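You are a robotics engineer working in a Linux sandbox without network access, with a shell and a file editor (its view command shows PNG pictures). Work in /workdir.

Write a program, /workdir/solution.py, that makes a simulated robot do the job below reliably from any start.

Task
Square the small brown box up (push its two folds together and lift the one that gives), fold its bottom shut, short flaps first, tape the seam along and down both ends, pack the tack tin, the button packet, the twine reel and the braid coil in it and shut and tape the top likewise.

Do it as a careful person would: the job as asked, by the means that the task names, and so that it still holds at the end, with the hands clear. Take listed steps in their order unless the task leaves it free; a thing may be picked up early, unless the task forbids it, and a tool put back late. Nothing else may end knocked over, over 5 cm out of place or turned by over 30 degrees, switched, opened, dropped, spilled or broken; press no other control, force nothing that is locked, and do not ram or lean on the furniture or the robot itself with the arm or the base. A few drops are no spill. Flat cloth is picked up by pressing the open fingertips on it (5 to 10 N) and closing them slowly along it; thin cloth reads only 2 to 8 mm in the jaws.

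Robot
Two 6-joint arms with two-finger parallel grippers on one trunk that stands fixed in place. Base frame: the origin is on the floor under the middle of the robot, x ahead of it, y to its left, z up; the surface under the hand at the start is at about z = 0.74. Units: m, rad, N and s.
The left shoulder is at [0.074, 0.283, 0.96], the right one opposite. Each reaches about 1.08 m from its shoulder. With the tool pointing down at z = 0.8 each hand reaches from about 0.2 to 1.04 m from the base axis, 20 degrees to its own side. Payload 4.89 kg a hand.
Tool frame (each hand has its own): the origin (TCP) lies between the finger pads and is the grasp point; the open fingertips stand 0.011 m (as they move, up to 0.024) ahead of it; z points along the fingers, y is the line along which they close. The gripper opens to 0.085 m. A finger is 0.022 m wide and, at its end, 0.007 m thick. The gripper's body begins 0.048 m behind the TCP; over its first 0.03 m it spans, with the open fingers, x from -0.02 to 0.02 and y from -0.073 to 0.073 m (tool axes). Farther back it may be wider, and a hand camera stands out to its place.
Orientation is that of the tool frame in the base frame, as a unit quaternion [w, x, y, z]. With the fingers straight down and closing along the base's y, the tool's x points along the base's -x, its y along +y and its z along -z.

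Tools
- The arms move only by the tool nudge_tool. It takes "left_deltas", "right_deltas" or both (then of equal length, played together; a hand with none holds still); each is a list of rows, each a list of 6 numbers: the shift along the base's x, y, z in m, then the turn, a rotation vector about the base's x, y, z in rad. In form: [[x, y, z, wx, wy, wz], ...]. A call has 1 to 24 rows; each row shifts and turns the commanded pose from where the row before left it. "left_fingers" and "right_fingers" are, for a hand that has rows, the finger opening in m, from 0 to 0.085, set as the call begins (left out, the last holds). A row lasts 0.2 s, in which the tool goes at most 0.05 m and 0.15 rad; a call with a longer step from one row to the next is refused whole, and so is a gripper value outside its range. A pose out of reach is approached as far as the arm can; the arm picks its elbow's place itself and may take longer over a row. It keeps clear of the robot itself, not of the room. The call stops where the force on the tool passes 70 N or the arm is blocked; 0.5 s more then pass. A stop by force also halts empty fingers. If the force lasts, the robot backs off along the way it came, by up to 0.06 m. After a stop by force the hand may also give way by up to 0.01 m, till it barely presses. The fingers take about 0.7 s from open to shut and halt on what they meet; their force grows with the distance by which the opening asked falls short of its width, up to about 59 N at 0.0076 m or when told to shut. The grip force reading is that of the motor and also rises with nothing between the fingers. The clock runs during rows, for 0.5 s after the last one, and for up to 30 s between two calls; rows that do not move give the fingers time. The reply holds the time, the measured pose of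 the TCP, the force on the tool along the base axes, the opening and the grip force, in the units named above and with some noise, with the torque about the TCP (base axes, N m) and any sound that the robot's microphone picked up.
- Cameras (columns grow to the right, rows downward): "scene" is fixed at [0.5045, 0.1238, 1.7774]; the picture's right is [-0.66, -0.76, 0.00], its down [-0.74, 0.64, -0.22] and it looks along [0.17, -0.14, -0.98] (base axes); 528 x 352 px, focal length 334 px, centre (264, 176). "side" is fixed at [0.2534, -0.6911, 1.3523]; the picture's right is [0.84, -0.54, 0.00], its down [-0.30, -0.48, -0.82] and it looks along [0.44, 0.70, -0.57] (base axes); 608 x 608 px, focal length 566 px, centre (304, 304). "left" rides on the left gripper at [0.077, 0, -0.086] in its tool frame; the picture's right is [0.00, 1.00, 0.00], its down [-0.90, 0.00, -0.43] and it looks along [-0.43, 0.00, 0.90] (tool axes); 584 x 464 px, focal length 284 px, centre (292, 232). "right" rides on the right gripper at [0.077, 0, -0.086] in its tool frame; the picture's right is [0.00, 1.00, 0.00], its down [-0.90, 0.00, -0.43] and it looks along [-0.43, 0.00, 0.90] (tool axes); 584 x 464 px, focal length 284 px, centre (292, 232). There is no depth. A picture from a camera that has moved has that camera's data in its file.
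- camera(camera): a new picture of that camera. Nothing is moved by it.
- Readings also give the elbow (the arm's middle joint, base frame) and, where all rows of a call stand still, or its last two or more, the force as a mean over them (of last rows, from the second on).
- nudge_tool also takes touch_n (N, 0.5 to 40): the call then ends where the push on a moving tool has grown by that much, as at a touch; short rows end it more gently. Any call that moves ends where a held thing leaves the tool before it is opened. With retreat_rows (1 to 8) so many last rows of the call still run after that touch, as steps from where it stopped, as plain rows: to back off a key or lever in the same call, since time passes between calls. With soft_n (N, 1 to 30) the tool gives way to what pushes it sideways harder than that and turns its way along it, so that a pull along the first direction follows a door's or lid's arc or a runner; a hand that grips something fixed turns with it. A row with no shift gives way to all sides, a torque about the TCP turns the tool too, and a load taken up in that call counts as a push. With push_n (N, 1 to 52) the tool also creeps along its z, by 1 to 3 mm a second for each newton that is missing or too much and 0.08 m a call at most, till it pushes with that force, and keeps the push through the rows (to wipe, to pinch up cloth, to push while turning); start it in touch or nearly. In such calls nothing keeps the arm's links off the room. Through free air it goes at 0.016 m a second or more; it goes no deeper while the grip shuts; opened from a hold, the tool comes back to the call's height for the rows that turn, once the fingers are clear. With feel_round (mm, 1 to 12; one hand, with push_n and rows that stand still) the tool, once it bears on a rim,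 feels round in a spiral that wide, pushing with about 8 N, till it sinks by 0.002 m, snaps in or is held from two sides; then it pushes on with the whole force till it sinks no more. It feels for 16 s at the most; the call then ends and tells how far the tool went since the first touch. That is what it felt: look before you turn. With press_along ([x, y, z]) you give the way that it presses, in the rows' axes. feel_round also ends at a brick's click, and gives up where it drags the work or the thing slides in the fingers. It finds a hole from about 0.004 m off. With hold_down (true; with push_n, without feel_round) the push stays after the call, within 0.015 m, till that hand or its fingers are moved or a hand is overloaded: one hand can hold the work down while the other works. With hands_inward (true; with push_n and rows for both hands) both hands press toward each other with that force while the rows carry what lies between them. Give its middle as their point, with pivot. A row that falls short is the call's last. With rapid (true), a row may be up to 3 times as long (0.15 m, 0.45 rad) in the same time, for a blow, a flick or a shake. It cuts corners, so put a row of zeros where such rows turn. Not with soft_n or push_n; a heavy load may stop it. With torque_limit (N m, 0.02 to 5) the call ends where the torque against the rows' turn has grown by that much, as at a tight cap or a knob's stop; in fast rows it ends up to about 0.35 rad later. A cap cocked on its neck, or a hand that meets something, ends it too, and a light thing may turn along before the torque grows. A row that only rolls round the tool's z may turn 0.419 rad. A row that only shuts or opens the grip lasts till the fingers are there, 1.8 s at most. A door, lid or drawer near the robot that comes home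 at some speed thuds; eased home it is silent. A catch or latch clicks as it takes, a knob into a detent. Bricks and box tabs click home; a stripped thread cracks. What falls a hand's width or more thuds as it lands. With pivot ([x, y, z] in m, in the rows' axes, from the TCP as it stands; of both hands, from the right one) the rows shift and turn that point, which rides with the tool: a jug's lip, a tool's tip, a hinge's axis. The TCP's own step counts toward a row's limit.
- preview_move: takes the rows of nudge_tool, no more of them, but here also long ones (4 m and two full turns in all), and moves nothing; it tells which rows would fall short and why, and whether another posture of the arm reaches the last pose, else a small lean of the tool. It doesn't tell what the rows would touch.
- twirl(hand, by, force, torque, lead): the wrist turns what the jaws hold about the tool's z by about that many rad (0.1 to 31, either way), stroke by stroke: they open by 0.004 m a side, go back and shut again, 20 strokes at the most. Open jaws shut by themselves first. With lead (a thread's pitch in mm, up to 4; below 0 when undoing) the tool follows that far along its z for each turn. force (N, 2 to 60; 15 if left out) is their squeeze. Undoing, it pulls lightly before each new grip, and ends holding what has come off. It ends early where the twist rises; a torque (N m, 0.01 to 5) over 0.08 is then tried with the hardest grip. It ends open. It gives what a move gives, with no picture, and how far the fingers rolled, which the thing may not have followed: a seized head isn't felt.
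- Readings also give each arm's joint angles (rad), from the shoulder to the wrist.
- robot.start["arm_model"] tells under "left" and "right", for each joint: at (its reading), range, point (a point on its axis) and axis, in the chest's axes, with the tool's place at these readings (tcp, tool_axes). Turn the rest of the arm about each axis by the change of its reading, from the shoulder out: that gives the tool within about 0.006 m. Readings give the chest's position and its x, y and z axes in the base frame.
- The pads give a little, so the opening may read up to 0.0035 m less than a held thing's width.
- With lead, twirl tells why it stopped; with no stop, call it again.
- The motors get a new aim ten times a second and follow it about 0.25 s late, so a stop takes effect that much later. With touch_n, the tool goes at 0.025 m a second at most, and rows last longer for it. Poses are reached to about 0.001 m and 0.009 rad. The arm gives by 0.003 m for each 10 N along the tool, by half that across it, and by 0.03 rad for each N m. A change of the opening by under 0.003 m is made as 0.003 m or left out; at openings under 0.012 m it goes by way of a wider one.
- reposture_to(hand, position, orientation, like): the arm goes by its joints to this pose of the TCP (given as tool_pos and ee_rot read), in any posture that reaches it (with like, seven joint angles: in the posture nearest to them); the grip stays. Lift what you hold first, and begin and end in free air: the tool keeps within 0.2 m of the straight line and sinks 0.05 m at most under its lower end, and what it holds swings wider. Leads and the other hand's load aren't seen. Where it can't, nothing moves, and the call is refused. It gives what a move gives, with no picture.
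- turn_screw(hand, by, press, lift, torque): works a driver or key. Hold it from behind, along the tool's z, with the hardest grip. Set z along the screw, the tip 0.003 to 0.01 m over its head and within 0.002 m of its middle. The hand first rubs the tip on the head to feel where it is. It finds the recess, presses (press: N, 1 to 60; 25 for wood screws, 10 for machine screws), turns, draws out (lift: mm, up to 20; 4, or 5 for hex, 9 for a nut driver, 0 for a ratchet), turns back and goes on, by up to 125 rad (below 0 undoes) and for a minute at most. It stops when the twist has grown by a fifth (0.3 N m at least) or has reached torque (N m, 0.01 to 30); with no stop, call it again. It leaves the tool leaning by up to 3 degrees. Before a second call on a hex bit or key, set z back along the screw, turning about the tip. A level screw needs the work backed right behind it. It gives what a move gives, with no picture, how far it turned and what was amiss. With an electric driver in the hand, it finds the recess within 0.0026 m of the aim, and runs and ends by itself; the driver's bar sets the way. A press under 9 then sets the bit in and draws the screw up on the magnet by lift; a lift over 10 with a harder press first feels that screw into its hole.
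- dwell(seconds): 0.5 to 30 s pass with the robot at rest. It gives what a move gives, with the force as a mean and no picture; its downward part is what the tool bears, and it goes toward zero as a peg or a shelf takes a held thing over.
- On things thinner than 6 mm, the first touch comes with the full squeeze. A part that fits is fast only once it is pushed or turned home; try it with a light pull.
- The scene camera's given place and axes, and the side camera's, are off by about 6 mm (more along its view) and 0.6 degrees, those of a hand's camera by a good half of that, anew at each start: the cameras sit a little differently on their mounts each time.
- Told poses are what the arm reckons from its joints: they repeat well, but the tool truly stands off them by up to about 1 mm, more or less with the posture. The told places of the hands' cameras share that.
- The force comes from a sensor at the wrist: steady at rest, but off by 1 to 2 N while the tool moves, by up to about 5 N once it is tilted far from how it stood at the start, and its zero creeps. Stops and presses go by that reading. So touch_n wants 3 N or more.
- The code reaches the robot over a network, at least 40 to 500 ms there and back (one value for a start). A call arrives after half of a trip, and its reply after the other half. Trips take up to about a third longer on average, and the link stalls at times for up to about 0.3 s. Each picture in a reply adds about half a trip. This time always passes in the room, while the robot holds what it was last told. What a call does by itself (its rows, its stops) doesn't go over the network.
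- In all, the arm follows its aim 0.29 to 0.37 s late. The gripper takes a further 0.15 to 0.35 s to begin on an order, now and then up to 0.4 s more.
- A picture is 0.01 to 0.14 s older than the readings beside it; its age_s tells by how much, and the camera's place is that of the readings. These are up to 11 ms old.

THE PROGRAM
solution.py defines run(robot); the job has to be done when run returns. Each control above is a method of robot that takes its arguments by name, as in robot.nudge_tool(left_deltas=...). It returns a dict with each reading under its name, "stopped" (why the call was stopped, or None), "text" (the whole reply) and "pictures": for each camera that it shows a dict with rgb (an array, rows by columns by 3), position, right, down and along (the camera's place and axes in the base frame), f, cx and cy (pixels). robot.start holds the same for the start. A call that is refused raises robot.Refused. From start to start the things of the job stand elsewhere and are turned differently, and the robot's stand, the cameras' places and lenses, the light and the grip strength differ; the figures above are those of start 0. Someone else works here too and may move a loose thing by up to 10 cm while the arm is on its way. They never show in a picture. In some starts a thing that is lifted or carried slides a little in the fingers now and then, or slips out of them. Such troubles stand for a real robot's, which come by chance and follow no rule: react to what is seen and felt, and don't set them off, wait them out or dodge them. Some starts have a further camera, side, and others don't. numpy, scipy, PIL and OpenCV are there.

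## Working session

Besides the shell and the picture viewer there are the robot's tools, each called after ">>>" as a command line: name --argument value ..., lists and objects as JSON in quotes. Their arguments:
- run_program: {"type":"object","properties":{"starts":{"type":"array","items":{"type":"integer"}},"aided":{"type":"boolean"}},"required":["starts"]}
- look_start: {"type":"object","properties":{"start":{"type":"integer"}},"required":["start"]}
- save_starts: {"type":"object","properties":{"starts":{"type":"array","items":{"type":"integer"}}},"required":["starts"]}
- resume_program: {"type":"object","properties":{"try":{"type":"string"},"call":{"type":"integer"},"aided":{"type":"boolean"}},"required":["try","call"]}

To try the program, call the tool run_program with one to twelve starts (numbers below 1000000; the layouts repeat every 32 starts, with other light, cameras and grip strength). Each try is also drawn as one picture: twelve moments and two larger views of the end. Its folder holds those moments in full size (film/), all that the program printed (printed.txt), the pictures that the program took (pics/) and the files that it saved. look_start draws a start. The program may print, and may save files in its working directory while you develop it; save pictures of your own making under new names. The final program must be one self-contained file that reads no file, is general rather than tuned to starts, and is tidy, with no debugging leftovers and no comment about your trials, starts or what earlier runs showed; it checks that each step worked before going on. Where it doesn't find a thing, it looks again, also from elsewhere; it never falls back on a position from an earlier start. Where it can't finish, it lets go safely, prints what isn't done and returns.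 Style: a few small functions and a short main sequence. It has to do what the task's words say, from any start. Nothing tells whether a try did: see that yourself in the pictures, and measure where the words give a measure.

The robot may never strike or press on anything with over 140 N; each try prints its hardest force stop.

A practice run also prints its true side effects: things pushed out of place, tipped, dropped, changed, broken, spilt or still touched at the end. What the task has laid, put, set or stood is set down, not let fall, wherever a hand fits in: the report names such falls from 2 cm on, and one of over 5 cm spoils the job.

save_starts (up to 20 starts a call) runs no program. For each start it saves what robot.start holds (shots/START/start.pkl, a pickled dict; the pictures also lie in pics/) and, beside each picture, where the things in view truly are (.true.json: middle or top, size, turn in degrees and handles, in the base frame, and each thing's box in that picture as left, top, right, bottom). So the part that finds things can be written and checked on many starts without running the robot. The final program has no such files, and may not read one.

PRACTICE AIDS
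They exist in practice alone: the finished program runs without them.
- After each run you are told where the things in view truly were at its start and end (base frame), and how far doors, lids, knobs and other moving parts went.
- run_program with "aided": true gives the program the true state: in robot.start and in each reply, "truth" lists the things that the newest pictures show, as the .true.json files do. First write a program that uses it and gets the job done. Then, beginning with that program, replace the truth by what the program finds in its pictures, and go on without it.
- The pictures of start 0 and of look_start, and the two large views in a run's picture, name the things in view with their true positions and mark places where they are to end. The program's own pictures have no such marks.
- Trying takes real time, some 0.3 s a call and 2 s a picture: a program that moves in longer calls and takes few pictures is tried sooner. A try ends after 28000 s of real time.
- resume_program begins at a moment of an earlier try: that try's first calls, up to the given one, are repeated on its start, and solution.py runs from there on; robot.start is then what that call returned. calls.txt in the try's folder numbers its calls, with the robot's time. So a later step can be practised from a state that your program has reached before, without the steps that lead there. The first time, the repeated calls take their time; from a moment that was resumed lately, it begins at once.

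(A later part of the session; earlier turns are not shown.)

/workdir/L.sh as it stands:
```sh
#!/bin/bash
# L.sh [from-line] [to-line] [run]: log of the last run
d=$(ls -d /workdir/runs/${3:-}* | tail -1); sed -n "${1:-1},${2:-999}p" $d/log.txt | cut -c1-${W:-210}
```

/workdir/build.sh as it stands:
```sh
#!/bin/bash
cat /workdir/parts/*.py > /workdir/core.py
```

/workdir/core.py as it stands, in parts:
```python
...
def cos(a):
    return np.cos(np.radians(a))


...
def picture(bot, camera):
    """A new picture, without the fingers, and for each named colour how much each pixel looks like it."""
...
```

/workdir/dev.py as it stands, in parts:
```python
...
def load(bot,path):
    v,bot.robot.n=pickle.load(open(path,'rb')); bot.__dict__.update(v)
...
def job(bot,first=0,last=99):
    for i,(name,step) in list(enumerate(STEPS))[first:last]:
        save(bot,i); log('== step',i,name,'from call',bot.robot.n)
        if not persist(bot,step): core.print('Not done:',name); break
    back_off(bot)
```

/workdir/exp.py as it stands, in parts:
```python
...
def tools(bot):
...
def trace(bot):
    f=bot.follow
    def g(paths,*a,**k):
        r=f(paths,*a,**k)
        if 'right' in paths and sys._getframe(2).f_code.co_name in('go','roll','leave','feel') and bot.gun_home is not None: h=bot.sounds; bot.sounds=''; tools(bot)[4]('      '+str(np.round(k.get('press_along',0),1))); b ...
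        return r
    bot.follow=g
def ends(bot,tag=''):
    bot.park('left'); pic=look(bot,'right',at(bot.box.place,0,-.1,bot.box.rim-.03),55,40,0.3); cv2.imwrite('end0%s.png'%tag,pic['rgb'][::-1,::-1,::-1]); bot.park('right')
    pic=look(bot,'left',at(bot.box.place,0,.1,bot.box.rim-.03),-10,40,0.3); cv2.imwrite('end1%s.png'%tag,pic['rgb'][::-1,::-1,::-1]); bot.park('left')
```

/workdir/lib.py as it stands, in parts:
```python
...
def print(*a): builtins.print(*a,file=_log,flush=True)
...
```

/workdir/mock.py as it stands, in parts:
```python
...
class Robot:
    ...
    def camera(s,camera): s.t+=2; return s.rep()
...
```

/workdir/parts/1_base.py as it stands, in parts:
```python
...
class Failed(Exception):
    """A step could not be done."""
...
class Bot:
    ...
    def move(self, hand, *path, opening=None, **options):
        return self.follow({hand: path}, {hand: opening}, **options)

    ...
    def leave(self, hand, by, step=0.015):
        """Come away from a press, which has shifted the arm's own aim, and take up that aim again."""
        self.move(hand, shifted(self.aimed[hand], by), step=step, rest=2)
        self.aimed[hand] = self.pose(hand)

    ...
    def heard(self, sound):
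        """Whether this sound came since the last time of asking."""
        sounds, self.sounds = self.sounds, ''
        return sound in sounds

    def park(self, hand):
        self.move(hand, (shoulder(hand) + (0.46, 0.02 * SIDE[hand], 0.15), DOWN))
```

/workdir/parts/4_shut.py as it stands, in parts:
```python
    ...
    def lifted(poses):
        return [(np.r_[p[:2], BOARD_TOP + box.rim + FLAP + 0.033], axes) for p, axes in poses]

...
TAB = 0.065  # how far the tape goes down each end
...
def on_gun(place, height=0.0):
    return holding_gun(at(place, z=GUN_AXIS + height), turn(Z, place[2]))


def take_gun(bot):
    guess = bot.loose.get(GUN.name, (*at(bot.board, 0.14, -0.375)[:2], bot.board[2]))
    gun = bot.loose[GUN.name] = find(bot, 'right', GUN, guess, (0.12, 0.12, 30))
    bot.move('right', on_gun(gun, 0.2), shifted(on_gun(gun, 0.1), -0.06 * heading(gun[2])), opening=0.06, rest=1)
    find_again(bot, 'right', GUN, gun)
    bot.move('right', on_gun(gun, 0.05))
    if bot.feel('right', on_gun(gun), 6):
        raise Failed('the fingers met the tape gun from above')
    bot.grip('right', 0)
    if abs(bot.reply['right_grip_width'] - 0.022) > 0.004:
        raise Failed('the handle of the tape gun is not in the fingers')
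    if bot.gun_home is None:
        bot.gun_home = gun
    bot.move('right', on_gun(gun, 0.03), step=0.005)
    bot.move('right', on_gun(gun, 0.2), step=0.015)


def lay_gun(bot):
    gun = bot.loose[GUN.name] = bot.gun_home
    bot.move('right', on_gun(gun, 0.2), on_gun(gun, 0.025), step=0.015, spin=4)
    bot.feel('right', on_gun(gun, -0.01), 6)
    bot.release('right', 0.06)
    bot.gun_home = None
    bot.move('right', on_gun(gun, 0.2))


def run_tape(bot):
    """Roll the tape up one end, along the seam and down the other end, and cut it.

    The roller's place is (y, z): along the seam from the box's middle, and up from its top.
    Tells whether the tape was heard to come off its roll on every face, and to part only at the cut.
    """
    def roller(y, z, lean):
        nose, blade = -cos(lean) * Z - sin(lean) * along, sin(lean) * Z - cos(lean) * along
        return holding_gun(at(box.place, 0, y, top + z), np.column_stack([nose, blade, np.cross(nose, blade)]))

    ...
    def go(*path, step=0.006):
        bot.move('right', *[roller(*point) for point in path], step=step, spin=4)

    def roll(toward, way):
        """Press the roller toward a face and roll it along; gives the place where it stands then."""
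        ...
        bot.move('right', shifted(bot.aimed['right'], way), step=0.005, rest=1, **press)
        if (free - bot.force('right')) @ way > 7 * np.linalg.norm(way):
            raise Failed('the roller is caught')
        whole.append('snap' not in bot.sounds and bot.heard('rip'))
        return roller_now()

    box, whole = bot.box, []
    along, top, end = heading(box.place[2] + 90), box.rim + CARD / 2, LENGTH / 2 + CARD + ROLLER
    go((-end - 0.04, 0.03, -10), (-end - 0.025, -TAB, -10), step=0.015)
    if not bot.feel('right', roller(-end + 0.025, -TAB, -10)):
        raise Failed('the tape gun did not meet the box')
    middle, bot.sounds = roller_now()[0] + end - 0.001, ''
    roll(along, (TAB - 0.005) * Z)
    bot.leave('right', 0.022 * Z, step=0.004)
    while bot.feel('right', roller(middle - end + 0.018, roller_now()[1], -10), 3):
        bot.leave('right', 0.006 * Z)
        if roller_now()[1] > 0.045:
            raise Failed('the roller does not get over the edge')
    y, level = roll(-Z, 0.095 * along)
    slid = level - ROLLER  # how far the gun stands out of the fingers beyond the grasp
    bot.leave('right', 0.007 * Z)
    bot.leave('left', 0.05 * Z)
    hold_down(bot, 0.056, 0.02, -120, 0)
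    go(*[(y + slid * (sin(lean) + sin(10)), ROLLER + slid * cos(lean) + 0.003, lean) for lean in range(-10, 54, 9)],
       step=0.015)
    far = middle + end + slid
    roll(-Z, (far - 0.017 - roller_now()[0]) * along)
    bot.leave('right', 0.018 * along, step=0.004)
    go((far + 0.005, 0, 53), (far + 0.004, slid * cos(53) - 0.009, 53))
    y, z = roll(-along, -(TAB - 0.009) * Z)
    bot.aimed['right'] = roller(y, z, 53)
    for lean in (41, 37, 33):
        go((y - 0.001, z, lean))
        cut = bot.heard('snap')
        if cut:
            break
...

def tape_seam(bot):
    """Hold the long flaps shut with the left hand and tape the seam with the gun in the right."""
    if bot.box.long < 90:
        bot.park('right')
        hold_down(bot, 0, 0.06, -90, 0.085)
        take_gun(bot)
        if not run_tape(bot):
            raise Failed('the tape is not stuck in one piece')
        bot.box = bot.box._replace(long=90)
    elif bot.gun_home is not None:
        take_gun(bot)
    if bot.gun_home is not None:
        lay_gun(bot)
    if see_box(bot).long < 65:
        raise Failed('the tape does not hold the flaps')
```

```bash
cd /workdir && ls runs | tail -12 && ls runs/042* && ./L.sh 1 140 042
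```

```text
034_start5
035_start5
036_start5
037_start16
037_start5
037_start6
038_start5
039_start5
040_start5
041_start5
042_start5
043_start5
calls.txt
ck_4.pkl
film
film.png
fit01.jpg
fit01.pkl
fit02.jpg
fit02.pkl
fit03.jpg
fit03.pkl
fit04.jpg
fit04.pkl
fit05.jpg
fit05.pkl
fit06.jpg
fit06.pkl
fit07.jpg
fit07.pkl
fit08.jpg
fit08.pkl
fit09.jpg
fit09.pkl
fit10.jpg
fit10.pkl
fit11.jpg
fit11.pkl
fit12.jpg
fit12.pkl
log.txt
pics
printed.txt
solution.py
truths.pkl
== step 4 tape the bottom from call 80
81 t222 tape_seam:830 |r [.52 -.44 1.11] F[0 0 0] in[.665 -.229 .907]/60/0
82 t226 hold_down:709 |l [.609 -.193 1.] F[1 -1 -2] w85.2 g0
83 t228 hold_down:710 |l [.609 -.193 .938] F[1 -1 8] kb=72 fb=74
84 t230 hold_down:711 |l [.61 -.193 .928] F[3 -3 16] kb=90 fb=90
85 t232 take_gun:736 |r [.566 -.558 1.106] F[0 0 -1]
86 cam
   FIT1 tape gun [0.871, -0.655, -0.062] q=0.81
87 t238 take_gun:737 |r [.626 -.621 .878] F[0 0 -1] w60.0 g0
88 t239 take_gun:737 |r [.625 -.621 .878] F[0 0 -1]
89 cam
   FIT2 tape gun [0.867, -0.66, -1.625] q=0.70
90 t241 take_gun:739 |r [.686 -.62 .828] F[-1 1 -1]
91 t244 take_gun:740 |r [.685 -.621 .779] F[0 -1 0]
92 t247 take_gun:742 |r [.686 -.62 .779] F[-1 -2 0] w22.0 g47
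93 t249 take_gun:747 |r [.685 -.62 .808] F[0 -1 -6] gun[.727 -.603 .787]/0/1
94 t252 take_gun:748 |r [.685 -.621 .979] F[0 -1 -5] gun[.727 -.604 .958]/0/0
95 t258 run_tape:791 |r [.755 -.506 1.039] F[-1 0 -5] gun[.754 -.467 1.008]/88/34
96 t263 run_tape:791 |r [.825 -.39 1.099] F[-1 0 -6] gun[.826 -.374 1.051]/145/77
97 t267 run_tape:791 |r [.841 -.335 1.029] F[-1 0 -6] gun[.86 -.321 .984]/148/90
97       0 y-140.0 z-63.9 lean-10.0 Ft0.9 Fz-5.9   inhand[ -2.  -0. -19.] ([0.665, -0.228], -29.0)
98 t270 run_tape:792 |r [.818 -.321 1.03] F[0 0 -6] TOUCH gun[.838 -.307 .985]/147/90
98       0 y-114.9 z-63.8 lean-9.3 Ft0.3 Fz-6.1   inhand[ -2.   0. -19.] ([0.665, -0.228], -29.0)
99 t273 run_tape:795 |r [.812 -.318 1.03] F[6 -2 -6] gun[.833 -.306 .986]/146/90
99       [-0.9  0.5  0. ] y-113.5 z-65.0 lean-7.8 Ft-6.3 Fz-5.7   inhand[ -3.   0. -18.] ([0.665, -0.228], -29.0)
100 t277 run_tape:795 |r [.81 -.318 1.089] F[5 -3 -7] gun[.831 -.305 1.045]/146/90
100       [-0.9  0.5  0. ] y-112.1 z-6.2 lean-7.5 Ft-6.2 Fz-6.6   inhand[ -3.   0. -18.] ([0.664, -0.228], -29.0)
101 t279 run_tape:796 |r [.808 -.316 1.111] F[-1 0 -6] gun[.828 -.302 1.067]/147/90
101       0 y-102.0 z18.4 lean-9.9 Ft1.0 Fz-5.9   inhand[ -3.   1. -19.] ([0.664, -0.228], -29.0)
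102 t280 run_tape:797 |r [.806 -.313 1.11] F[0 0 -5]
102       0 y-98.4 z17.9 lean-10.0 Ft-0.1 Fz-5.4   inhand[ -3.   1. -19.] ([0.664, -0.228], -29.0)
103 t284 run_tape:801 |r [.806 -.313 1.101] F[2 -1 2] gun[.826 -.3 1.057]/146/91 rb=90
103       [-0. -0. -1.] y-99.3 z8.5 lean-9.8 Ft-1.8 Fz2.1   inhand[ -3.   1. -19.] ([0.664, -0.228], -29.0)
104 t289 run_tape:801 |r [.724 -.265 1.101] F[1 -1 4] gun[.743 -.251 1.057]/146/91
104       [-0. -0. -1.] y-1.7 z8.9 lean-10.5 Ft-1.2 Fz3.5   inhand[ -3.   1. -19.] ([0.664, -0.228], -29.0)
105 t290 run_tape:803 |r [.724 -.265 1.104] F[-1 0 -6]
105       0 y-3.7 z11.7 lean-9.9 Ft0.7 Fz-6.1   inhand[ -3.   0. -18.] ([0.664, -0.228], -29.0)
106 t292 run_tape:804 |l [.609 -.193 .952] F[1 -1 -2] STOP stopped in row 3 (left hand): the held thing left the tool; the commanded pose is now the measured one fb=56 kb=88
107 t293 run_tape:804 |l [.61 -.194 .978] F[1 -1 -2] gun[.743 -.251 1.061]/147/90
108 t295 hold_down:709 |l [.671 -.155 1.011] F[1 -1 -2] w0.0 g37
109 t297 hold_down:710 |l [.671 -.155 .943] F[1 -1 -1]
110 t300 hold_down:711 |l [.671 -.155 .94] F[-1 -1 17]
111 t305 run_tape:806 |r [.558 -.166 1.066] F[-2 0 -7] gun[.607 -.17 1.054]/-30/90
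111       0 y-2.4 z11.3 lean52.3 Ft2.0 Fz-6.9   inhand[ -2.   0. -19.] ([0.664, -0.228], -29.0)
112 t309 run_tape:809 |r [.558 -.166 1.058] F[-2 1 3] kb=90 gun[.607 -.17 1.049]/-30/91
112       [-0. -0. -1.] y-8.1 z9.2 lean54.7 Ft2.3 Fz3.3   inhand[ -3.   1. -18.] ([0.664, -0.228], -29.0)
113 t314 run_tape:809 |r [.474 -.116 1.055] F[0 1 2] gun[.528 -.127 1.043]/-45/89 fb=38
113       [-0. -0. -1.] y88.9 z6.5 lean55.2 Ft0.7 Fz1.6   inhand[  5.   3. -15.] ([0.664, -0.23], -30.0)
114 t316 run_tape:810 |r [.459 -.108 1.054] F[0 0 1] gun[.513 -.119 1.043]/-45/89 fb=42
114       0 y106.1 z6.0 lean55.1 Ft0.3 Fz1.4   inhand[  5.   3. -15.] ([0.664, -0.23], -30.0)
115 t317 run_tape:811 |r [.454 -.104 1.04] F[-2 0 -6] in[.67 -.234 .907]/60/0 gun[.506 -.115 1.02]/-50/80 lw=93
115       0 y124.1 z-19.8 lean50.2 Ft1.2 Fz-5.6   inhand[  7.   0. -14.] ([0.67, -0.234], -30.0)
116 t321 run_tape:812 |r [.463 -.11 1.04] F[-4 3 -6] gun[.515 -.12 1.019]/-50/80
116       [ 0.9 -0.5 -0. ] y114.9 z-21.5 lean49.4 Ft4.7 Fz-5.7   inhand[  6.  -0. -15.] ([0.671, -0.234], -30.0)
117 t324 run_tape:812 |r [.464 -.111 .983] F[-7 3 -4] gun[.516 -.121 .963]/-50/80
117       [ 0.9 -0.5 -0. ] y113.7 z-77.7 lean49.4 Ft7.4 Fz-4.3   inhand[  6.  -0. -14.] ([0.671, -0.234], -30.0)
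118 t327 run_tape:815 |r [.488 -.126 1.01] F[-20 8 3] in[.682 -.235 .907]/63/0 gun[.534 -.133 .98]/-55/78
118       0 y120.1 z-73.3 lean37.0 Ft21.7 Fz2.9   inhand[  6.  -0. -15.] ([0.682, -0.235], -27.0)
119 t328 run_tape:815 |r [.496 -.132 1.017] F[-23 9 6] gun[.541 -.138 .984]/-59/77
119       0 y122.1 z-71.7 lean33.0 Ft24.3 Fz6.3   inhand[  6.   0. -14.] ([0.682, -0.235], -27.0)
120 t330 run_tape:815 |r [.506 -.137 1.024] F[-25 11 11] gun[.548 -.143 .988]/-64/75
120       0 y123.1 z-69.7 lean28.9 Ft26.7 Fz11.0   inhand[  6.  -0. -13.] ([0.682, -0.235], -27.0)
121 t331 run_tape:819 |r [.489 -.125 1.019] F[0 1 -6] gun[.531 -.132 .984]/-63/75
121       0 y139.1 z-73.2 lean30.6 Ft0.8 Fz-5.9   inhand[  6.  -0. -13.] ([0.682, -0.235], -27.0)
122 t334 run_tape:820 |r [.479 -.12 1.13] F[-1 1 -6] gun[.523 -.128 1.097]/-61/76
122       0 y142.8 z40.7 lean33.0 Ft1.2 Fz-5.7   inhand[  6.   1. -13.] ([0.682, -0.235], -27.0)
123 t336 run_tape:821 |l [.67 -.155 .988] F[1 -1 -2] in[.685 -.237 .907]/67/0 kb=53
124 t340 run_tape:822 |l [.52 .44 1.11] F[0 0 0]
125 t344 run_tape:823 |r [.693 -.247 1.162] F[-1 0 -7] in[.727 -.26 .907]/75/0 gun[.716 -.242 1.111]/-121/73 fb=46
125       0 y-0.4 z60.8 lean0.1 Ft0.7 Fz-7.1   inhand[  6.  -0. -13.] ([0.727, -0.26], -15.0)
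!! Trouble: the tape is not stuck in one piece
126 t347 back_off:990 |r [.694 -.247 1.262] F[-1 0 -7] gun[.717 -.242 1.211]/-121/73
126       0 y-0.6 z160.4 lean0.1 Ft1.1 Fz-7.4   inhand[  6.   0. -13.] ([0.727, -0.26], -15.0)
127 t348 back_off:990 |l [.52 .439 1.14] F[0 0 0]
128 t349 back_off:994 |l [.52 .44 1.15] F[0 0 0]
129 t351 back_off:995 |l [.52 .44 1.111] F[0 0 0]
130 t356 lay_gun:753 |r [.692 -.399 1.146] F[0 0 -5] gun[.679 -.366 1.103]/130/49
131 t362 lay_gun:753 |r [.688 -.55 1.031] F[0 0 -5] gun[.719 -.507 1.013]/45/24
132 t367 lay_gun:753 |r [.688 -.619 .804] F[1 0 -1] gun[.738 -.602 .78]/0/7
133 t368 lay_gun:754 |r [.687 -.619 .803] F[1 -1 0] TOUCH
133       0 y-394.3 z-114.5 lean90.3 Ft-1.4 Fz0.5   inhand[  6.   0. -21.] ([0.727, -0.26], -15.0)
134 t371 lay_gun:755 |r [.687 -.619 .803] F[-1 0 -1] w60.4 g0 gun[.739 -.602 .775]/0/0
135 t373 lay_gun:757 |r [.686 -.621 .978] F[0 0 -2]
136 t374 back_off:994 |r [.669 -.621 1.036] F[0 0 -1]
137 t380 back_off:995 |r [.52 -.438 1.11] F[0 -2 0]
138 t382 persist:1005 |r [.538 -.266 1.184] F[0 -1 0]
139 cam
   FIT3 box [0.724, -0.258, 74.062, 43.562] q=0.75 err[-3  2]
140 t385 persist:1005 |r [.594 -.288 1.187] F[0 0 -1]
141 cam
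   FIT4 box [0.724, -0.258, 74.062, 44.5] q=0.78 err[-3  2]
142 t387 tape_seam:830 |r [.52 -.439 1.11] F[0 -1 0]
143 t392 hold_down:709 |l [.661 -.239 1.002] F[1 0 -2] w85.2 g0
144 t395 hold_down:710 |l [.662 -.24 .939] F[1 -1 7] kb=70 fb=72
145 t397 hold_down:711 |l [.662 -.24 .928] F[4 -2 15] kb=90 fb=90
146 t399 take_gun:736 |r [.57 -.558 1.106] F[0 -1 -1]
147 cam
   FIT5 tape gun [0.882, -0.654, -0.844] q=0.81
148 t405 take_gun:737 |r [.636 -.616 .878] F[1 -1 0] w60.4 g0
149 t406 take_gun:737 |r [.636 -.616 .878] F[0 0 -1]
150 cam
   FIT6 tape gun [0.878, -0.657, -1.625] q=0.69
151 t408 take_gun:739 |r [.696 -.616 .829] F[-1 0 0]
152 t411 take_gun:740 |r [.696 -.616 .779] F[0 0 -1]
153 t413 take_gun:742 |r [.696 -.617 .779] F[-2 0 -1] w22.0 g47
154 t416 take_gun:747 |r [.696 -.616 .808] F[0 -1 -6] gun[.74 -.599 .805]/-1/0
155 t419 take_gun:748 |r [.696 -.616 .979] F[1 -1 -5] gun[.74 -.6 .975]/-1/0
156 t424 run_tape:791 |r [.785 -.506 1.032] F[0 0 -5] gun[.773 -.462 1.018]/87/25
157 t430 run_tape:791 |r [.874 -.395 1.085] F[0 1 -6] gun[.849 -.388 1.046]/152/65
158 t436 run_tape:791 |r [.922 -.313 1.027] F[-1 0 -6] gun[.931 -.312 .981]/163/90
158       0 y-139.3 z-65.0 lean-10.3 Ft1.4 Fz-6.0   inhand[-1. -0. -1.] ([0.726, -0.26], -15.0)
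159 t438 run_tape:792 |r [.896 -.306 1.028] F[0 0 -5] TOUCH gun[.907 -.305 .982]/164/90
159       0 y-115.2 z-65.0 lean-9.6 Ft0.1 Fz-5.1   inhand[-1.  1. -1.] ([0.726, -0.26], -15.0)
160 t442 run_tape:795 |r [.89 -.306 1.028] F[4 -1 -6] gun[.902 -.304 .983]/161/91
160       [-1.   0.3  0. ] y-113.5 z-66.0 lean-8.2 Ft-4.3 Fz-5.8   inhand[-1.  0. -1.] ([0.725, -0.26], -15.0)
161 t445 run_tape:795 |r [.887 -.304 1.087] F[6 -1 -8] HEARD rip, rip gun[.9 -.303 1.041]/160/91
161       [-1.   0.3  0. ] y-111.1 z-7.7 lean-7.9 Ft-5.9 Fz-7.5   inhand[-1.  1. -1.] ([0.725, -0.26], -15.0)
162 t448 run_tape:796 |r [.885 -.303 1.109] F[-1 0 -6] HEARD rip gun[.896 -.301 1.063]/162/90
162       0 y-101.6 z16.7 lean-10.1 Ft1.0 Fz-6.2   inhand[-1.  1. -1.] ([0.725, -0.26], -15.0)
163 t449 run_tape:797 |r [.88 -.306 1.11] F[0 0 -6] gun[.891 -.305 1.064]/163/90
163       0 y-98.8 z17.7 lean-10.0 Ft0.1 Fz-6.4   inhand[-1.  1. -2.] ([0.725, -0.26], -15.0)
164 t452 run_tape:801 |r [.88 -.306 1.102] F[0 0 4] gun[.889 -.305 1.056]/166/90
164       [-0. -0. -1.] y-95.8 z10.3 lean-10.7 Ft-0.2 Fz4.1   inhand[-1.  0. -1.] ([0.725, -0.26], -15.0)
165 t457 run_tape:801 |r [.788 -.28 1.102] F[1 0 6] HEARD rip, rip, rip gun[.798 -.279 1.056]/165/90
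165       [-0. -0. -1.] y-0.7 z10.6 lean-10.8 Ft-1.1 Fz6.1   inhand[-1.  0. -1.] ([0.725, -0.26], -15.0)
166 t459 run_tape:803 |r [.788 -.28 1.105] F[-1 0 -6]
166       0 y-2.7 z12.6 lean-10.0 Ft0.6 Fz-6.1   inhand[-1.  0. -1.] ([0.725, -0.26], -15.0)
167 t460 run_tape:804 |l [.661 -.239 .955] F[0 -1 -1] STOP stopped in row 4 (left hand): the held thing left the tool; the commanded pose is now the measured one
168 t463 run_tape:804 |l [.661 -.24 .978] F[0 -1 -1]
169 t464 hold_down:709 |l [.71 -.188 1.01] F[1 -1 -2] w0.0 g38
170 t466 hold_down:710 |l [.711 -.188 .943] F[1 -1 -1]
171 t469 hold_down:711 |l [.71 -.189 .939] F[0 0 17]
172 t474 run_tape:806 |r [.602 -.227 1.067] F[0 0 -6] gun[.646 -.236 1.054]/-17/90
172       0 y-1.5 z12.8 lean52.5 Ft0.4 Fz-6.4   inhand[-1. -0. -1.] ([0.725, -0.26], -15.0)
173 t478 run_tape:809 |r [.601 -.227 1.059] F[-2 0 2] HEARD rip gun[.646 -.236 1.048]/-17/90
173       [-0. -0. -1.] y-6.7 z10.6 lean55.1 Ft1.7 Fz2.3   inhand[-1.  0. -1.] ([0.725, -0.261], -15.0)
174 t483 run_tape:809 |r [.505 -.2 1.055] F[1 -1 3] HEARD rip, rip, rip gun[.55 -.209 1.046]/-17/89
174       [-0. -0. -1.] y91.5 z8.2 lean55.7 Ft-0.7 Fz2.8   inhand[-2.  1. -0.] ([0.725, -0.26], -15.0)
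175 t485 run_tape:810 |r [.488 -.194 1.052] F[-1 1 -7] gun[.532 -.203 1.04]/-17/89
175       0 y116.1 z-2.1 lean52.9 Ft0.9 Fz-6.6   inhand[-2.  1. -0.] ([0.725, -0.26], -15.0)
```

View /workdir/start0/pics/000_side.png

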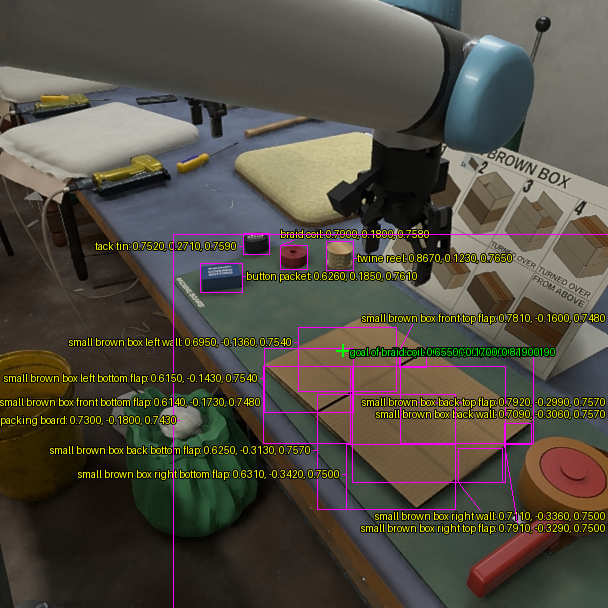

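```bash
cd /workdir && ./L.sh 141 170 042; echo; echo ---- 024; grep -n -i -B6 -A3 snap runs/024*/log.txt | cut -c1-220 | head -50; echo ---- 033;  grep -n -i -B5 -A2 snap runs/033*/log.txt | cut -c1-220 | head -40
```

```text
176 t487 run_tape:811 |r [.486 -.193 1.044] F[-1 1 -6] gun[.53 -.202 1.032]/-17/89
176       0 y118.0 z-9.1 lean53.1 Ft0.9 Fz-6.3   inhand[-1.  0. -0.] ([0.725, -0.26], -15.0)
177 t491 run_tape:812 |r [.492 -.194 1.043] F[-6 2 -5] HEARD rip gun[.536 -.203 1.03]/-17/89
177       [ 1.  -0.3 -0. ] y115.0 z-12.4 lean51.9 Ft6.2 Fz-5.2   inhand[-1.  0. -0.] ([0.726, -0.26], -15.0)
178 t494 run_tape:812 |r [.494 -.195 .986] F[-7 2 -5] HEARD rip gun[.538 -.204 .972]/-17/89
178       [ 1.  -0.3 -0. ] y114.0 z-70.4 lean51.4 Ft7.2 Fz-4.9   inhand[-0. -0. -0.] ([0.726, -0.26], -15.0)
179 t496 run_tape:815 |r [.523 -.202 1.012] F[-14 5 -1] gun[.563 -.209 .989]/-16/90
179       0 y116.9 z-67.4 lean39.2 Ft15.3 Fz-0.8   inhand[-1. -0. -1.] ([0.727, -0.26], -15.0)
180 t498 run_tape:815 |r [.533 -.204 1.021] F[-20 5 4] gun[.571 -.211 .994]/-16/90
180       0 y119.2 z-65.7 lean34.9 Ft20.3 Fz4.5   inhand[-1. -1. -0.] ([0.729, -0.26], -15.0)
181 t499 run_tape:815 |r [.542 -.208 1.028] F[-24 5 9] gun[.578 -.213 .998]/-15/90
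181       0 y121.1 z-63.7 lean31.0 Ft24.7 Fz9.0   inhand[-1. -2. -1.] ([0.729, -0.26], -15.0)
182 t501 run_tape:819 |r [.521 -.203 1.023] F[0 0 -6] gun[.558 -.211 .996]/-18/89
182       0 y136.3 z-65.5 lean33.2 Ft0.1 Fz-5.6   inhand[-1. -0.  0.] ([0.729, -0.26], -15.0)
183 t503 run_tape:820 |r [.514 -.201 1.129] F[-1 0 -6] HEARD snap gun[.551 -.208 1.102]/-17/89
183       0 y143.7 z40.6 lean33.2 Ft0.7 Fz-6.5   inhand[-1. -0. -0.] ([0.729, -0.26], -15.0)
184 t505 run_tape:821 |l [.71 -.188 .987] F[1 -1 -2]
185 t509 run_tape:822 |l [.52 .439 1.11] F[0 0 0]
186 t514 run_tape:823 |r [.755 -.271 1.161] F[0 1 -6] gun[.772 -.272 1.117]/-166/90
186       0 y-1.2 z60.0 lean0.2 Ft0.5 Fz-5.9   inhand[-0. -1. -0.] ([0.728, -0.26], -15.0)
!! Trouble: the tape is not stuck in one piece
187 t516 back_off:990 |r [.755 -.271 1.261] F[-1 0 -7] gun[.772 -.272 1.217]/-169/89
187       0 y-0.0 z160.1 lean-0.1 Ft1.2 Fz-6.9   inhand[-1. -0. -0.] ([0.728, -0.26], -15.0)
188 t518 back_off:990 |l [.52 .439 1.141] F[0 0 0]
189 t519 back_off:994 |l [.52 .439 1.151] F[0 0 0]
190 t520 back_off:995 |l [.52 .441 1.11] F[0 0 1]
191 t526 lay_gun:753 |r [.734 -.4 1.156] F[0 1 -6] gun[.705 -.385 1.121]/137/57
192 t531 lay_gun:753 |r [.712 -.53 1.05] F[-1 1 -6] gun[.719 -.484 1.04]/63/19
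193 t537 lay_gun:753 |r [.697 -.622 .872] F[0 0 -4] gun[.741 -.605 .869]/-1/1
194 t538 lay_gun:753 |r [.697 -.622 .8] F[0 -1 -5] gun[.741 -.605 .797]/-1/1

---- 024
20-   TR   kb=90.5 kw=90.8 lb=92.0 rb=95.5 fb=90.4 lw=89.2 rw=89.2 kt=0.8 lt=0.0 | B [0.611, -0.288, 0.865] yaw -43.0 tilt 90 | in [0.66, -0.236, 0.907] -43.0
21-t=352.5 44 | r p=[ 0.5032 -0.0911  1.0168] err=[-0.7  1.9  0.8]/0.004 F=[-3.1  1.9 -6.9] w=0.0220 g=47
22-   roller s=0.1134 n=0.0011 z=0.8655 Ft=3.6 Fz=-6.9 None
23-   TR   kb=90.5 kw=90.8 lb=92.0 rb=95.5 fb=90.4 lw=89.2 rw=89.2 kt=0.8 lt=0.0 | B [0.611, -0.288, 0.865] yaw -43.0 tilt 90 | in [0.66, -0.236, 0.907] -43.0
24-   GUN {'centre': [0.533, -0.114, 1.003], 'yaw': -44.0, 'tilt': 90, 'foot_top_z': [0.849, 1.157], 'handles': [[0.477, -0.06, 1.058]]} tq [0.71, 0.05, -0.23]
25-t=354.3 38 | r p=[ 0.5146 -0.1023  1.0266] err=[-1.2  1.9  1. ]/0.012 F=[-4.7  3.3 -7.5] w=0.0220 g=47
26:   roller s=0.1151 n=0.0005 z=0.8651 Ft=5.7 Fz=-7.5 snap
27-   TR   kb=90.5 kw=90.8 lb=92.0 rb=95.5 fb=90.4 lw=89.2 rw=89.2 kt=0.7 lt=0.0 | B [0.611, -0.288, 0.865] yaw -43.0 tilt 90 | in [0.66, -0.236, 0.907] -43.0
28-   GUN {'centre': [0.543, -0.124, 1.009], 'yaw': -44.0, 'tilt': 89, 'foot_top_z': [0.848, 1.169], 'handles': [[0.492, -0.075, 1.073]]} tq [0.97, 0.18, -0.3]
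29-t=355.9 34 | r p=[ 0.5229 -0.1099  1.0319] err=[-1.2  2.2  0.9]/0.016 F=[-5.1  4.3 -6.8] w=0.0220 g=47
---- 033
58-103 t285 hold_down:612 |l [.665 -.16 .939] F[-1 -1 18]
59-104 t290 run_tape:681 |r [.501 -.138 1.082] F[0 -2 0] HEARD rip, rip, rip gun[.54 -.157 1.062]/-34/88
60-105 t292 run_tape:681 |r [.473 -.12 1.072] F[-2 0 -2] HEARD rip gun[.513 -.14 1.056]/-33/90
61-106 t294 run_tape:682 |r [.459 -.112 1.059] F[-1 1 -5] gun[.5 -.131 1.043]/-33/90
62-107 t296 run_tape:683 |r [.46 -.113 1.007] F[-2 0 -6] gun[.5 -.132 .99]/-33/90
63:108 t298 run_tape:685 |r [.477 -.123 1.022] F[-5 1 -6] HEARD snap gun[.519 -.143 .994]/-32/90
64-109 t300 run_tape:688 |r [.447 -.104 1.117] F[0 0 -6] gun[.489 -.124 1.089]/-32/90
65-110 t302 run_tape:689 |l [.665 -.16 .988] F[1 -1 -1]
```

```bash
cd /workdir && for r in 034 038 039 040 041; do echo ---- $r; grep -i -B6 -A1 snap runs/$r*/log.txt | cut -c1-170 | head -36; done
```

```text
---- 034
down y-2.4 z-20.2 Ft4.6 Fz-5.6 
down y-2.4 z-32.8 Ft4.7 Fz-5.1 
down y-2.9 z-43.7 Ft6.2 Fz-4.9 rip
down y-2.9 z-55.3 Ft5.3 Fz-6.0 
down y-3.1 z-65.9 Ft5.3 Fz-6.0 
46 y-4.3 z-66.9 Ft6.7 Fz-5.9 
42 y-4.7 z-65.2 Ft7.9 Fz-5.1 snap
 y25.3 z52.1 Ft1.4 Fz-7.2 
---- 038
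105 t287 hold_down:708 |l [.671 -.156 1.011] F[1 -1 -2] w0.0 g38
106 t289 hold_down:709 |l [.671 -.156 .943] F[1 -1 -1]
107 t292 hold_down:710 |l [.671 -.156 .939] F[0 -1 17]
108 t294 run_tape:793 |r [.738 -.273 1.107] F[0 1 -2] HEARD rip
109 t299 run_tape:793 |r [.538 -.155 1.098] F[-1 -1 -6] HEARD rip, rip, rip gun[.575 -.173 1.071]/-32/88
110 t302 run_tape:793 |r [.479 -.119 1.074] F[-1 0 -6] gun[.52 -.14 1.057]/-32/89
111 t304 run_tape:795 |r [.463 -.11 1.064] F[-3 1 -2] HEARD snap, rip gun[.505 -.131 1.048]/-32/89
112 t306 run_tape:796 |r [.46 -.109 1.06] F[-8 4 8]
--
115 t312 run_tape:799 |r [.478 -.12 1.018] F[-1 0 -6] gun[.514 -.138 .994]/-34/89
116 t313 run_tape:799 |r [.494 -.129 1.027] F[-1 1 -6] gun[.528 -.145 .999]/-33/89
117 t315 run_tape:804 |r [.468 -.114 1.026] F[0 0 -6] gun[.502 -.13 .998]/-34/89
118 t317 run_tape:805 |r [.479 -.119 1.13] F[-1 0 -6] gun[.513 -.136 1.101]/-34/89
119 t319 run_tape:806 |l [.671 -.156 .987] F[1 -2 -2]
120 t323 run_tape:807 |l [.52 .439 1.111] F[0 0 0]
121 t328 run_tape:808 |r [.694 -.246 1.16] F[0 1 -6] HEARD snap gun[.71 -.253 1.117]/-142/88
!! Trouble: the tape does not stick on the last end, the tape is not cut
--
166 t452 run_tape:793 |r [.478 -.13 1.076] F[-1 1 -6] HEARD rip gun[.523 -.148 1.058]/-29/89
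167 t454 run_tape:795 |r [.461 -.121 1.066] F[-5 3 1] HEARD rip gun[.506 -.139 1.049]/-28/90
168 t456 run_tape:796 |r [.457 -.119 1.063] F[-7 4 8]
169 t460 run_tape:796 |r [.43 -.105 1.005] F[-23 12 22] in[.674 -.23 .907]/66/0 gun[.475 -.12 1.009]/-28/82 lb=92
170 t461 run_tape:799 |r [.457 -.118 1.032] F[-26 14 28] in[.685 -.234 .907]/71/0 gun[.5 -.134 1.028]/-31/79 kt=-5
171 t463 run_tape:799 |r [.476 -.129 1.041] F[-13 6 22] in[.7 -.233 .906]/81/0 gun[.518 -.146 1.034]/-35/77 kt=-16
172 t464 run_tape:799 |r [.497 -.138 1.038] F[-1 0 -6] HEARD snap gun[.527 -.159 1.003]/-53/79 kt=-20
173 t466 run_tape:804 |r [.47 -.125 1.038] F[0 0 -6] gun[.501 -.145 1.004]/-53/79
---- 039
---- 040
---- 041
123 t343 g:17 |r [.505 -.138 1.039] F[-2 2 -6] gun[.538 -.153 1.001]/-33/89
123       [ 0.9 -0.5 -0. ] y137.9 z-59.1 lean24.4 Ft2.6 Fz-5.7   inhand[5. 0. 0.] ([0.664, -0.228], -30.0)
124 t345 g:17 |r [.482 -.123 1.039] F[-1 0 -7] gun[.514 -.139 1.001]/-33/89
125 t347 g:17 |r [.467 -.112 1.134] F[-1 1 -6] gun[.502 -.13 1.099]/-33/89
126 t349 g:17 |l [.671 -.156 .988] F[1 -1 -2]
127 t353 g:17 |l [.52 .44 1.11] F[0 0 0]
128 t358 g:17 |r [.694 -.246 1.16] F[-1 0 -6] HEARD snap gun[.71 -.252 1.111]/-133/89
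!! Trouble: the tape is not stuck in one piece
--
186 t521 g:17 |r [.507 -.129 1.035] F[-3 2 -3] gun[.538 -.146 .999]/-39/87
186       [ 0.9 -0.5 -0. ] y138.1 z-62.5 lean25.0 Ft4.1 Fz-3.0   inhand[3. 0. 1.] ([0.664, -0.228], -30.0)
187 t523 g:17 |r [.482 -.114 1.035] F[0 0 -6] gun[.513 -.131 .998]/-39/87
188 t525 g:17 |r [.468 -.112 1.134] F[-1 0 -7] gun[.501 -.13 1.1]/-37/87
189 t527 g:17 |l [.67 -.155 .988] F[1 -1 -2]
190 t531 g:17 |l [.519 .439 1.11] F[0 0 0]
191 t536 g:17 |r [.693 -.246 1.16] F[0 1 -6] HEARD snap gun[.708 -.253 1.112]/-129/87
!! Trouble: the tape is not stuck in one piece
--
231 t653 g:17 |l [.608 -.192 .969] F[1 -1 -1] in[.573 -.165 .907]/37/0 gun[.742 -.268 1.057]/170/86
232 t654 g:17 |l [.669 -.156 1.01] F[1 -1 -1] w0.0 g25
233 t656 g:17 |l [.669 -.156 .943] F[1 -1 -1]
234 t659 g:17 |l [.67 -.156 .932] F[1 0 17]
235 t661 g:17 |r [.732 -.267 1.085] F[1 -1 -6] gun[.742 -.27 1.036]/173/86
235       [ 0. -0. -1.] y-16.1 z-8.6 lean-9.2 Ft-1.2 Fz-5.7   inhand[ 2.  0. -0.] ([0.573, -0.165], -53.0)
236 t667 g:17 |r [.579 -.179 1.055] F[10 -9 0] HEARD snap in[.567 -.161 .907]/37/0 gun[.618 -.202 1.032]/-46/77
237 t671 g:17 |r [.47 -.112 1.031] F[-1 0 0] HEARD rip, rip gun[.513 -.139 1.027]/-43/80
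--
242 t689 g:17 |r [.421 -.081 1.008] F[1 -1 9] gun[.465 -.109 1.011]/-44/79
242       [ 0.6 -0.4 -0.7] y144.5 z-33.6 lean58.0 Ft-1.8 Fz9.0   inhand[-2. 13.  4.] ([0.568, -0.16], -54.0)
!! Trouble: the roller does not get round the corner
243 t691 g:17 |l [.669 -.156 .95] F[1 -1 -2]
244 t693 g:17 |l [.655 -.13 1.025] F[1 -1 -1]
245 t697 g:17 |l [.52 .44 1.109] F[0 0 1]
246 t700 g:17 |r [.42 -.081 1.103] F[-1 0 -6] HEARD snap in[.538 -.158 .906]/36/0 gun[.457 -.109 1.09]/-55/78
247 t705 g:17 |r [.511 -.266 1.059] F[-1 1 -6] in[.431 -.152 .874]/39/0 gun[.499 -.27 1.015]/158/62
```

```bash
cd /workdir && W=190 ./L.sh 1 60 040; cat runs/040*/printed.txt | tail -5
```

```text
EXC Failed('it slipped out of the fingers')
EXC Failed('it slipped out of the fingers')
```

```bash
cd /workdir && ls runs/042_start5/pics | head -50; ls runs/034_start5 runs/033_start5 | head -60
```

```text
107_right.json
107_right.png
114_right.json
114_right.png
117_right.json
117_right.png
175_right.json
175_right.png
177_right.json
177_right.png
184_right.json
184_right.png
187_right.json
187_right.png
244_right.json
244_right.png
251_right.json
251_right.png
254_right.json
254_right.png
308_right.json
308_right.png
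315_right.json
315_right.png
318_right.json
318_right.png
runs/033_start5:
calls.txt
ck_fold.pkl
ck_over.pkl
ck_tape.pkl
film
film.png
fit01.jpg
fit02.jpg
fit03.jpg
fit04.jpg
fit05.jpg
fit06.jpg
fit07.jpg
fit08.jpg
log.txt
pics
printed.txt
solution.py
truths.pkl

runs/034_start5:
calls.txt
end.png
film
film.png
log.txt
pics
printed.txt
solution.py
truths.pkl
```

View /workdir/runs/034_start5/end.png

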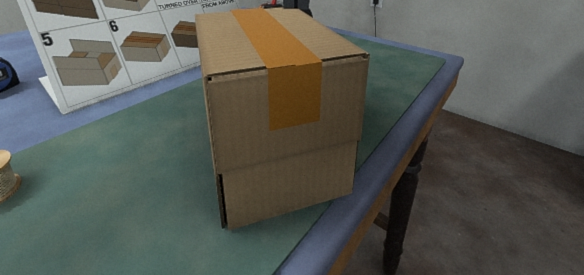

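```bash
cd /workdir && python3 -c "
import pickle
T=pickle.load(open('runs/040_start5/truths.pkl','rb'))
for i,t in enumerate(T):
    for x in t:
        if 'gun' in x['name']: print(i,x['centre'],x['yaw'],x['tilt'])
"; tail -8 runs/040_start5/calls.txt | cut -c1-250; nproc; free -g
```

```text
87 238.5 s nudge_tool
88 238.7 s camera
89 240.2 s nudge_tool
90 243.2 s nudge_tool
91 246.0 s nudge_tool
92 248.1 s nudge_tool
93 251.3 s nudge_tool
94 253.2 s nudge_tool
2
               total        used        free      shared  buff/cache   available
Mem:               3           0           3           0           0           3
Swap:              0           0           0
```

```bash
cd /workdir
python3 - <<'E'
import re
p='parts/4_shut.py'; s=open(p).read()
s=s.replace('''def take_gun(bot):
    guess''','''def red_parts(bot):
    """Where the handle and the hub of the held tape gun show in the hand's picture."""
    rgb = cv2.GaussianBlur(bot.robot.camera(camera='right')['pictures']['right']['rgb'], (0, 0), 1.5) + 4.0
    return (rgb[..., 0] > 1.9 * rgb[..., 1]) & (rgb[..., 2] > 0.7 * rgb[..., 1])


def take_gun(bot):
    """Pick the tape gun up; gives how it showed in the hand before it was lifted."""
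    guess''')
s=s.replace('''        bot.gun_home = gun
    bot.move('right', on_gun(gun, 0.03), step=0.005)
    bot.move('right', on_gun(gun, 0.2), step=0.015)
''','''        bot.gun_home = gun
    seat = red_parts(bot)
    bot.move('right', on_gun(gun, 0.03), step=0.005)
    bot.move('right', on_gun(gun, 0.2), step=0.015)
    return seat


def check_seat(bot, seat):
    now = red_parts(bot)
    if (now & seat).sum() < 0.8 * (now | seat).sum():
        raise Failed('the tape gun has slid in the fingers')
''')
s=s.replace('def run_tape(bot):','def run_tape(bot, seat):')
s=s.replace('''(-end - 0.025, -TAB, -10), step=0.015)
''','''(-end - 0.025, -TAB, -10), step=0.015)
    check_seat(bot, seat)
''')
old=s[s.index("    bot.leave('right', 0.018 * along, step=0.004)"):s.index("def tape_seam")]
new='''    bot.leave('right', 0.022 * along, step=0.004)
    go((far + 0.009, 0, 53), (far + 0.005, slid * cos(53) - 0.009, 53))
    y, z = roll(-along, -0.044 * Z)
    bot.aimed['right'] = roller(y, z, 53)
    for rise, lean in ((0, 42), (0, 38), (0, 34), (0.012, 46), (0.012, 38), (0.012, 33)):
        go((y - 0.001, z + rise, lean))
        if 'snap' in bot.sounds:
            break
    bot.leave('right', 0.03 * along)
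    go((far + 0.03, 0.07, lean), step=0.015)
    bot.leave('left', 0.06 * Z)
    bot.park('left')
    go((0, 0.06, 0), step=0.015)
    return all(whole) and bot.heard('snap')


'''
s=s.replace(old,new)
s=s.replace('''        take_gun(bot)
        if not run_tape(bot):''','''        if not run_tape(bot, take_gun(bot)):''')
open(p,'w').write(s)
E
./build.sh
cat >> exp.py <<'E'
def seats():
    f=core.red_parts; S=[]
    def g(bot):
        m=f(bot); new=sys._getframe(1).f_code.co_name=='take_gun'
        if new: S[:]=[m]
        h=bot.sounds; tools(bot)[4]('SEAT area %d iou %.3f'%(m.sum(),(m&S[0]).sum()/max(1,(m|S[0]).sum()))); bot.sounds=h; return m
    core.red_parts=g
E
cat > solution.py <<'E'
import sys; sys.path.insert(0,'/workdir')
from exp import *
@guarded
def run(bot):
    load(bot,'/workdir/runs/037_start16/ck_4.pkl'); trace(bot); seats(); job(bot,4,5); ends(bot); job(bot,5); ends(bot,'t')
E
python3 mock.py 5 16 2>&1 | grep -v 'box ' | tail -20
```

```text
calls 306 time 1052.6000000000001
lift_fold:478<square_up                llow   n=2 0.006@16:kn 0.006@5:kn
lift_fold:480<square_up                llow   n=2 0.008@16:kn 0.008@5:kn
lift_fold:482<square_up                llow   n=2 0.008@16:kn 0.008@5:kn
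lift_fold:484<square_up                llow   n=2 0.008@16:kn 0.008@5:kn
lift_fold:489<square_up                llow   n=2 0.006@16:kn 0.006@5:kn
lift_fold:492<square_up                llow   n=2 0.006@16:kn 0.006@5:kn
bend:663<fold_flaps                    gap    n=2 0.009@16:kn/kn 0.009@5:kn/kn
bend:670<fold_flaps                    gap    n=2 0.006@16:kn/kn 0.006@5:kn/kn
set_down:952<put_in                    rlow   n=2 0.001@16:kn 0.001@5:kn
set_down:954<put_in                    rlow   n=2 0.001@16:kn 0.001@5:kn
set_down:952<bring_near                llow   n=2 0.016@16:bx 0.008@5:kn
set_down:954<bring_near                llow   n=2 0.016@16:bx 0.008@5:kn
bend:663<fold_short_flaps              gap    n=1 0.009@16:w3/w2
bend:670<fold_short_flaps              gap    n=1 0.009@16:w3/w2
bend:671<fold_short_flaps              gap    n=1 0.002@16:w3/w2
```

>>> resume_program --try "037_start16" --call 79 --aided true

```text
start 16: the program ran to its end; ended at 792 s after 214 calls; force stops 1, the hardest at 84 N; side effects: none; picture: runs/044_start16/film.png
truly, at the start (base frame, m): small brown box middle [0.875, -0.26, 0.748], turned -90.0 degrees; tack tin middle [0.81, 0.057, 0.761], turned -91.0 degrees; small brown box inside top [0.833, -0.26, 0.819], turned -90.0 degrees; button packet middle [0.727, -0.019, 0.761], turned -176.0 degrees; twine reel middle [1.017, -0.029, 0.765], turned 107.0 degrees; braid coil middle [0.942, 0.116, 0.758], turned 122.0 degrees; small brown box back bottom flap middle [0.791, -0.4, 0.757], turned to 0.0 degrees (shut 90.0, open 0.0); small brown box right bottom flap middle [0.795, -0.43, 0.75], turned to -0.0 degrees (shut 90.0, open 0.0); small brown box front bottom flap middle [0.791, -0.26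, 0.748], turned to 0.0 degrees (shut 90.0, open 0.0); small brown box back wall middle [0.875, -0.4, 0.757], turned to 178.0 degrees (shut 90.0, open 0.0); small brown box left bottom flap middle [0.795, -0.23, 0.754], turned to 0.0 degrees (shut 90.0, open 0.0); small brown box right wall middle [0.875, -0.43, 0.75], turned to 2.0 degrees (shut 90.0, open 0.0); packing board middle [0.88, -0.33, 0.743], turned -90.0 degrees
truly, at the end (base frame, m): small brown box middle [0.811, -0.386, 0.789], turned -173.0 degrees; tack tin middle [0.81, 0.057, 0.761], turned -91.0 degrees; small brown box inside top [0.801, -0.304, 0.791], turned -173.0 degrees; button packet middle [0.727, -0.019, 0.761], turned -176.0 degrees; twine reel middle [1.017, -0.029, 0.765], turned 107.0 degrees; braid coil middle [0.942, 0.117, 0.757], turned 122.0 degrees; small brown box right top flap middle [0.708, -0.38, 0.894], turned to 0.0 degrees (shut 90.0, open 0.0); small brown box right wall middle [0.703, -0.338, 0.827], turned to 90.3 degrees (shut 90.0, open 0.0); small brown box back top flap middle [0.804, -0.323, 0.918], turned to 36.8 degrees (shut 90.0, open 0.0); small brown box front top flap middle [0.816, -0.43, 0.86], turned to 0.2 degrees (shut 90.0, open 0.0); small brown box right bottom flap middle [0.735, -0.31, 0.788], turned to 87.6 degrees (shut 90.0, open 0.0); small brown box back wall middle [0.797, -0.265, 0.865], turned to 89.7 degrees (shut 90.0, open 0.0); yellow air stapler magazine slide middle [0.764, 0.568, 0.762], slid to 0.0 (shut 0.0, open 0.11)
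truly, parts that move: small brown box back bottom flap turns from 90 (shut) to 0 (open) degrees: 0 at the start, -2.1 to 90.3 on the way, 51.7 at the end; small brown box right bottom flap turns from 90 (shut) to 0 (open) degrees: -0 at the start, -0 to 144.9 on the way, 87.6 at the end; small brown box front bottom flap turns from 90 (shut) to 0 (open) degrees: 0 at the start, 0 to 90.3 on the way, 58.1 at the end; small brown box back wall turns from 90 (shut) to 0 (open) degrees: 178 at the start, 45 to 178 on the way, 89.7 at the end; small brown box left bottom flap turns from 90 (shut) to 0 (open) degrees: 0 at the start, 0 to 144.2 on the way, 87.2 at the end; small brown box right wall turns from 90 (shut) to 0 (open) degrees: 2 at the start, 2 to 135 on the way, 90.3 at the end; yellow air stapler magazine slide slides from 0 (shut) to 110 (open) mm: 0 at the start, 0 to 0 on the way, 0 at the end; small brown box left wall turns from 90 (shut) to 0 (open) degrees: 2 at the start, 2 to 135 on the way, 90.3 at the end
Trouble: the tape gun has slid in the fingers
Trouble: the tape gun has slid in the fingers
Trouble: the tape gun has slid in the fingers
Trouble: the tape gun has slid in the fingers
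Not done: tape the bottom
Trouble: stopped in row 7 (right hand): the force on the tool passed its limit at 84 N (the readings are from after the stop); the commanded pose is now the measured one
Trouble: the fingers met the edge of the flap
Trouble: the fingers met the edge of the flap
Trouble: the fingers met the edge of the flap
Trouble: the fingers met the edge of the flap
Not done: open the top
```

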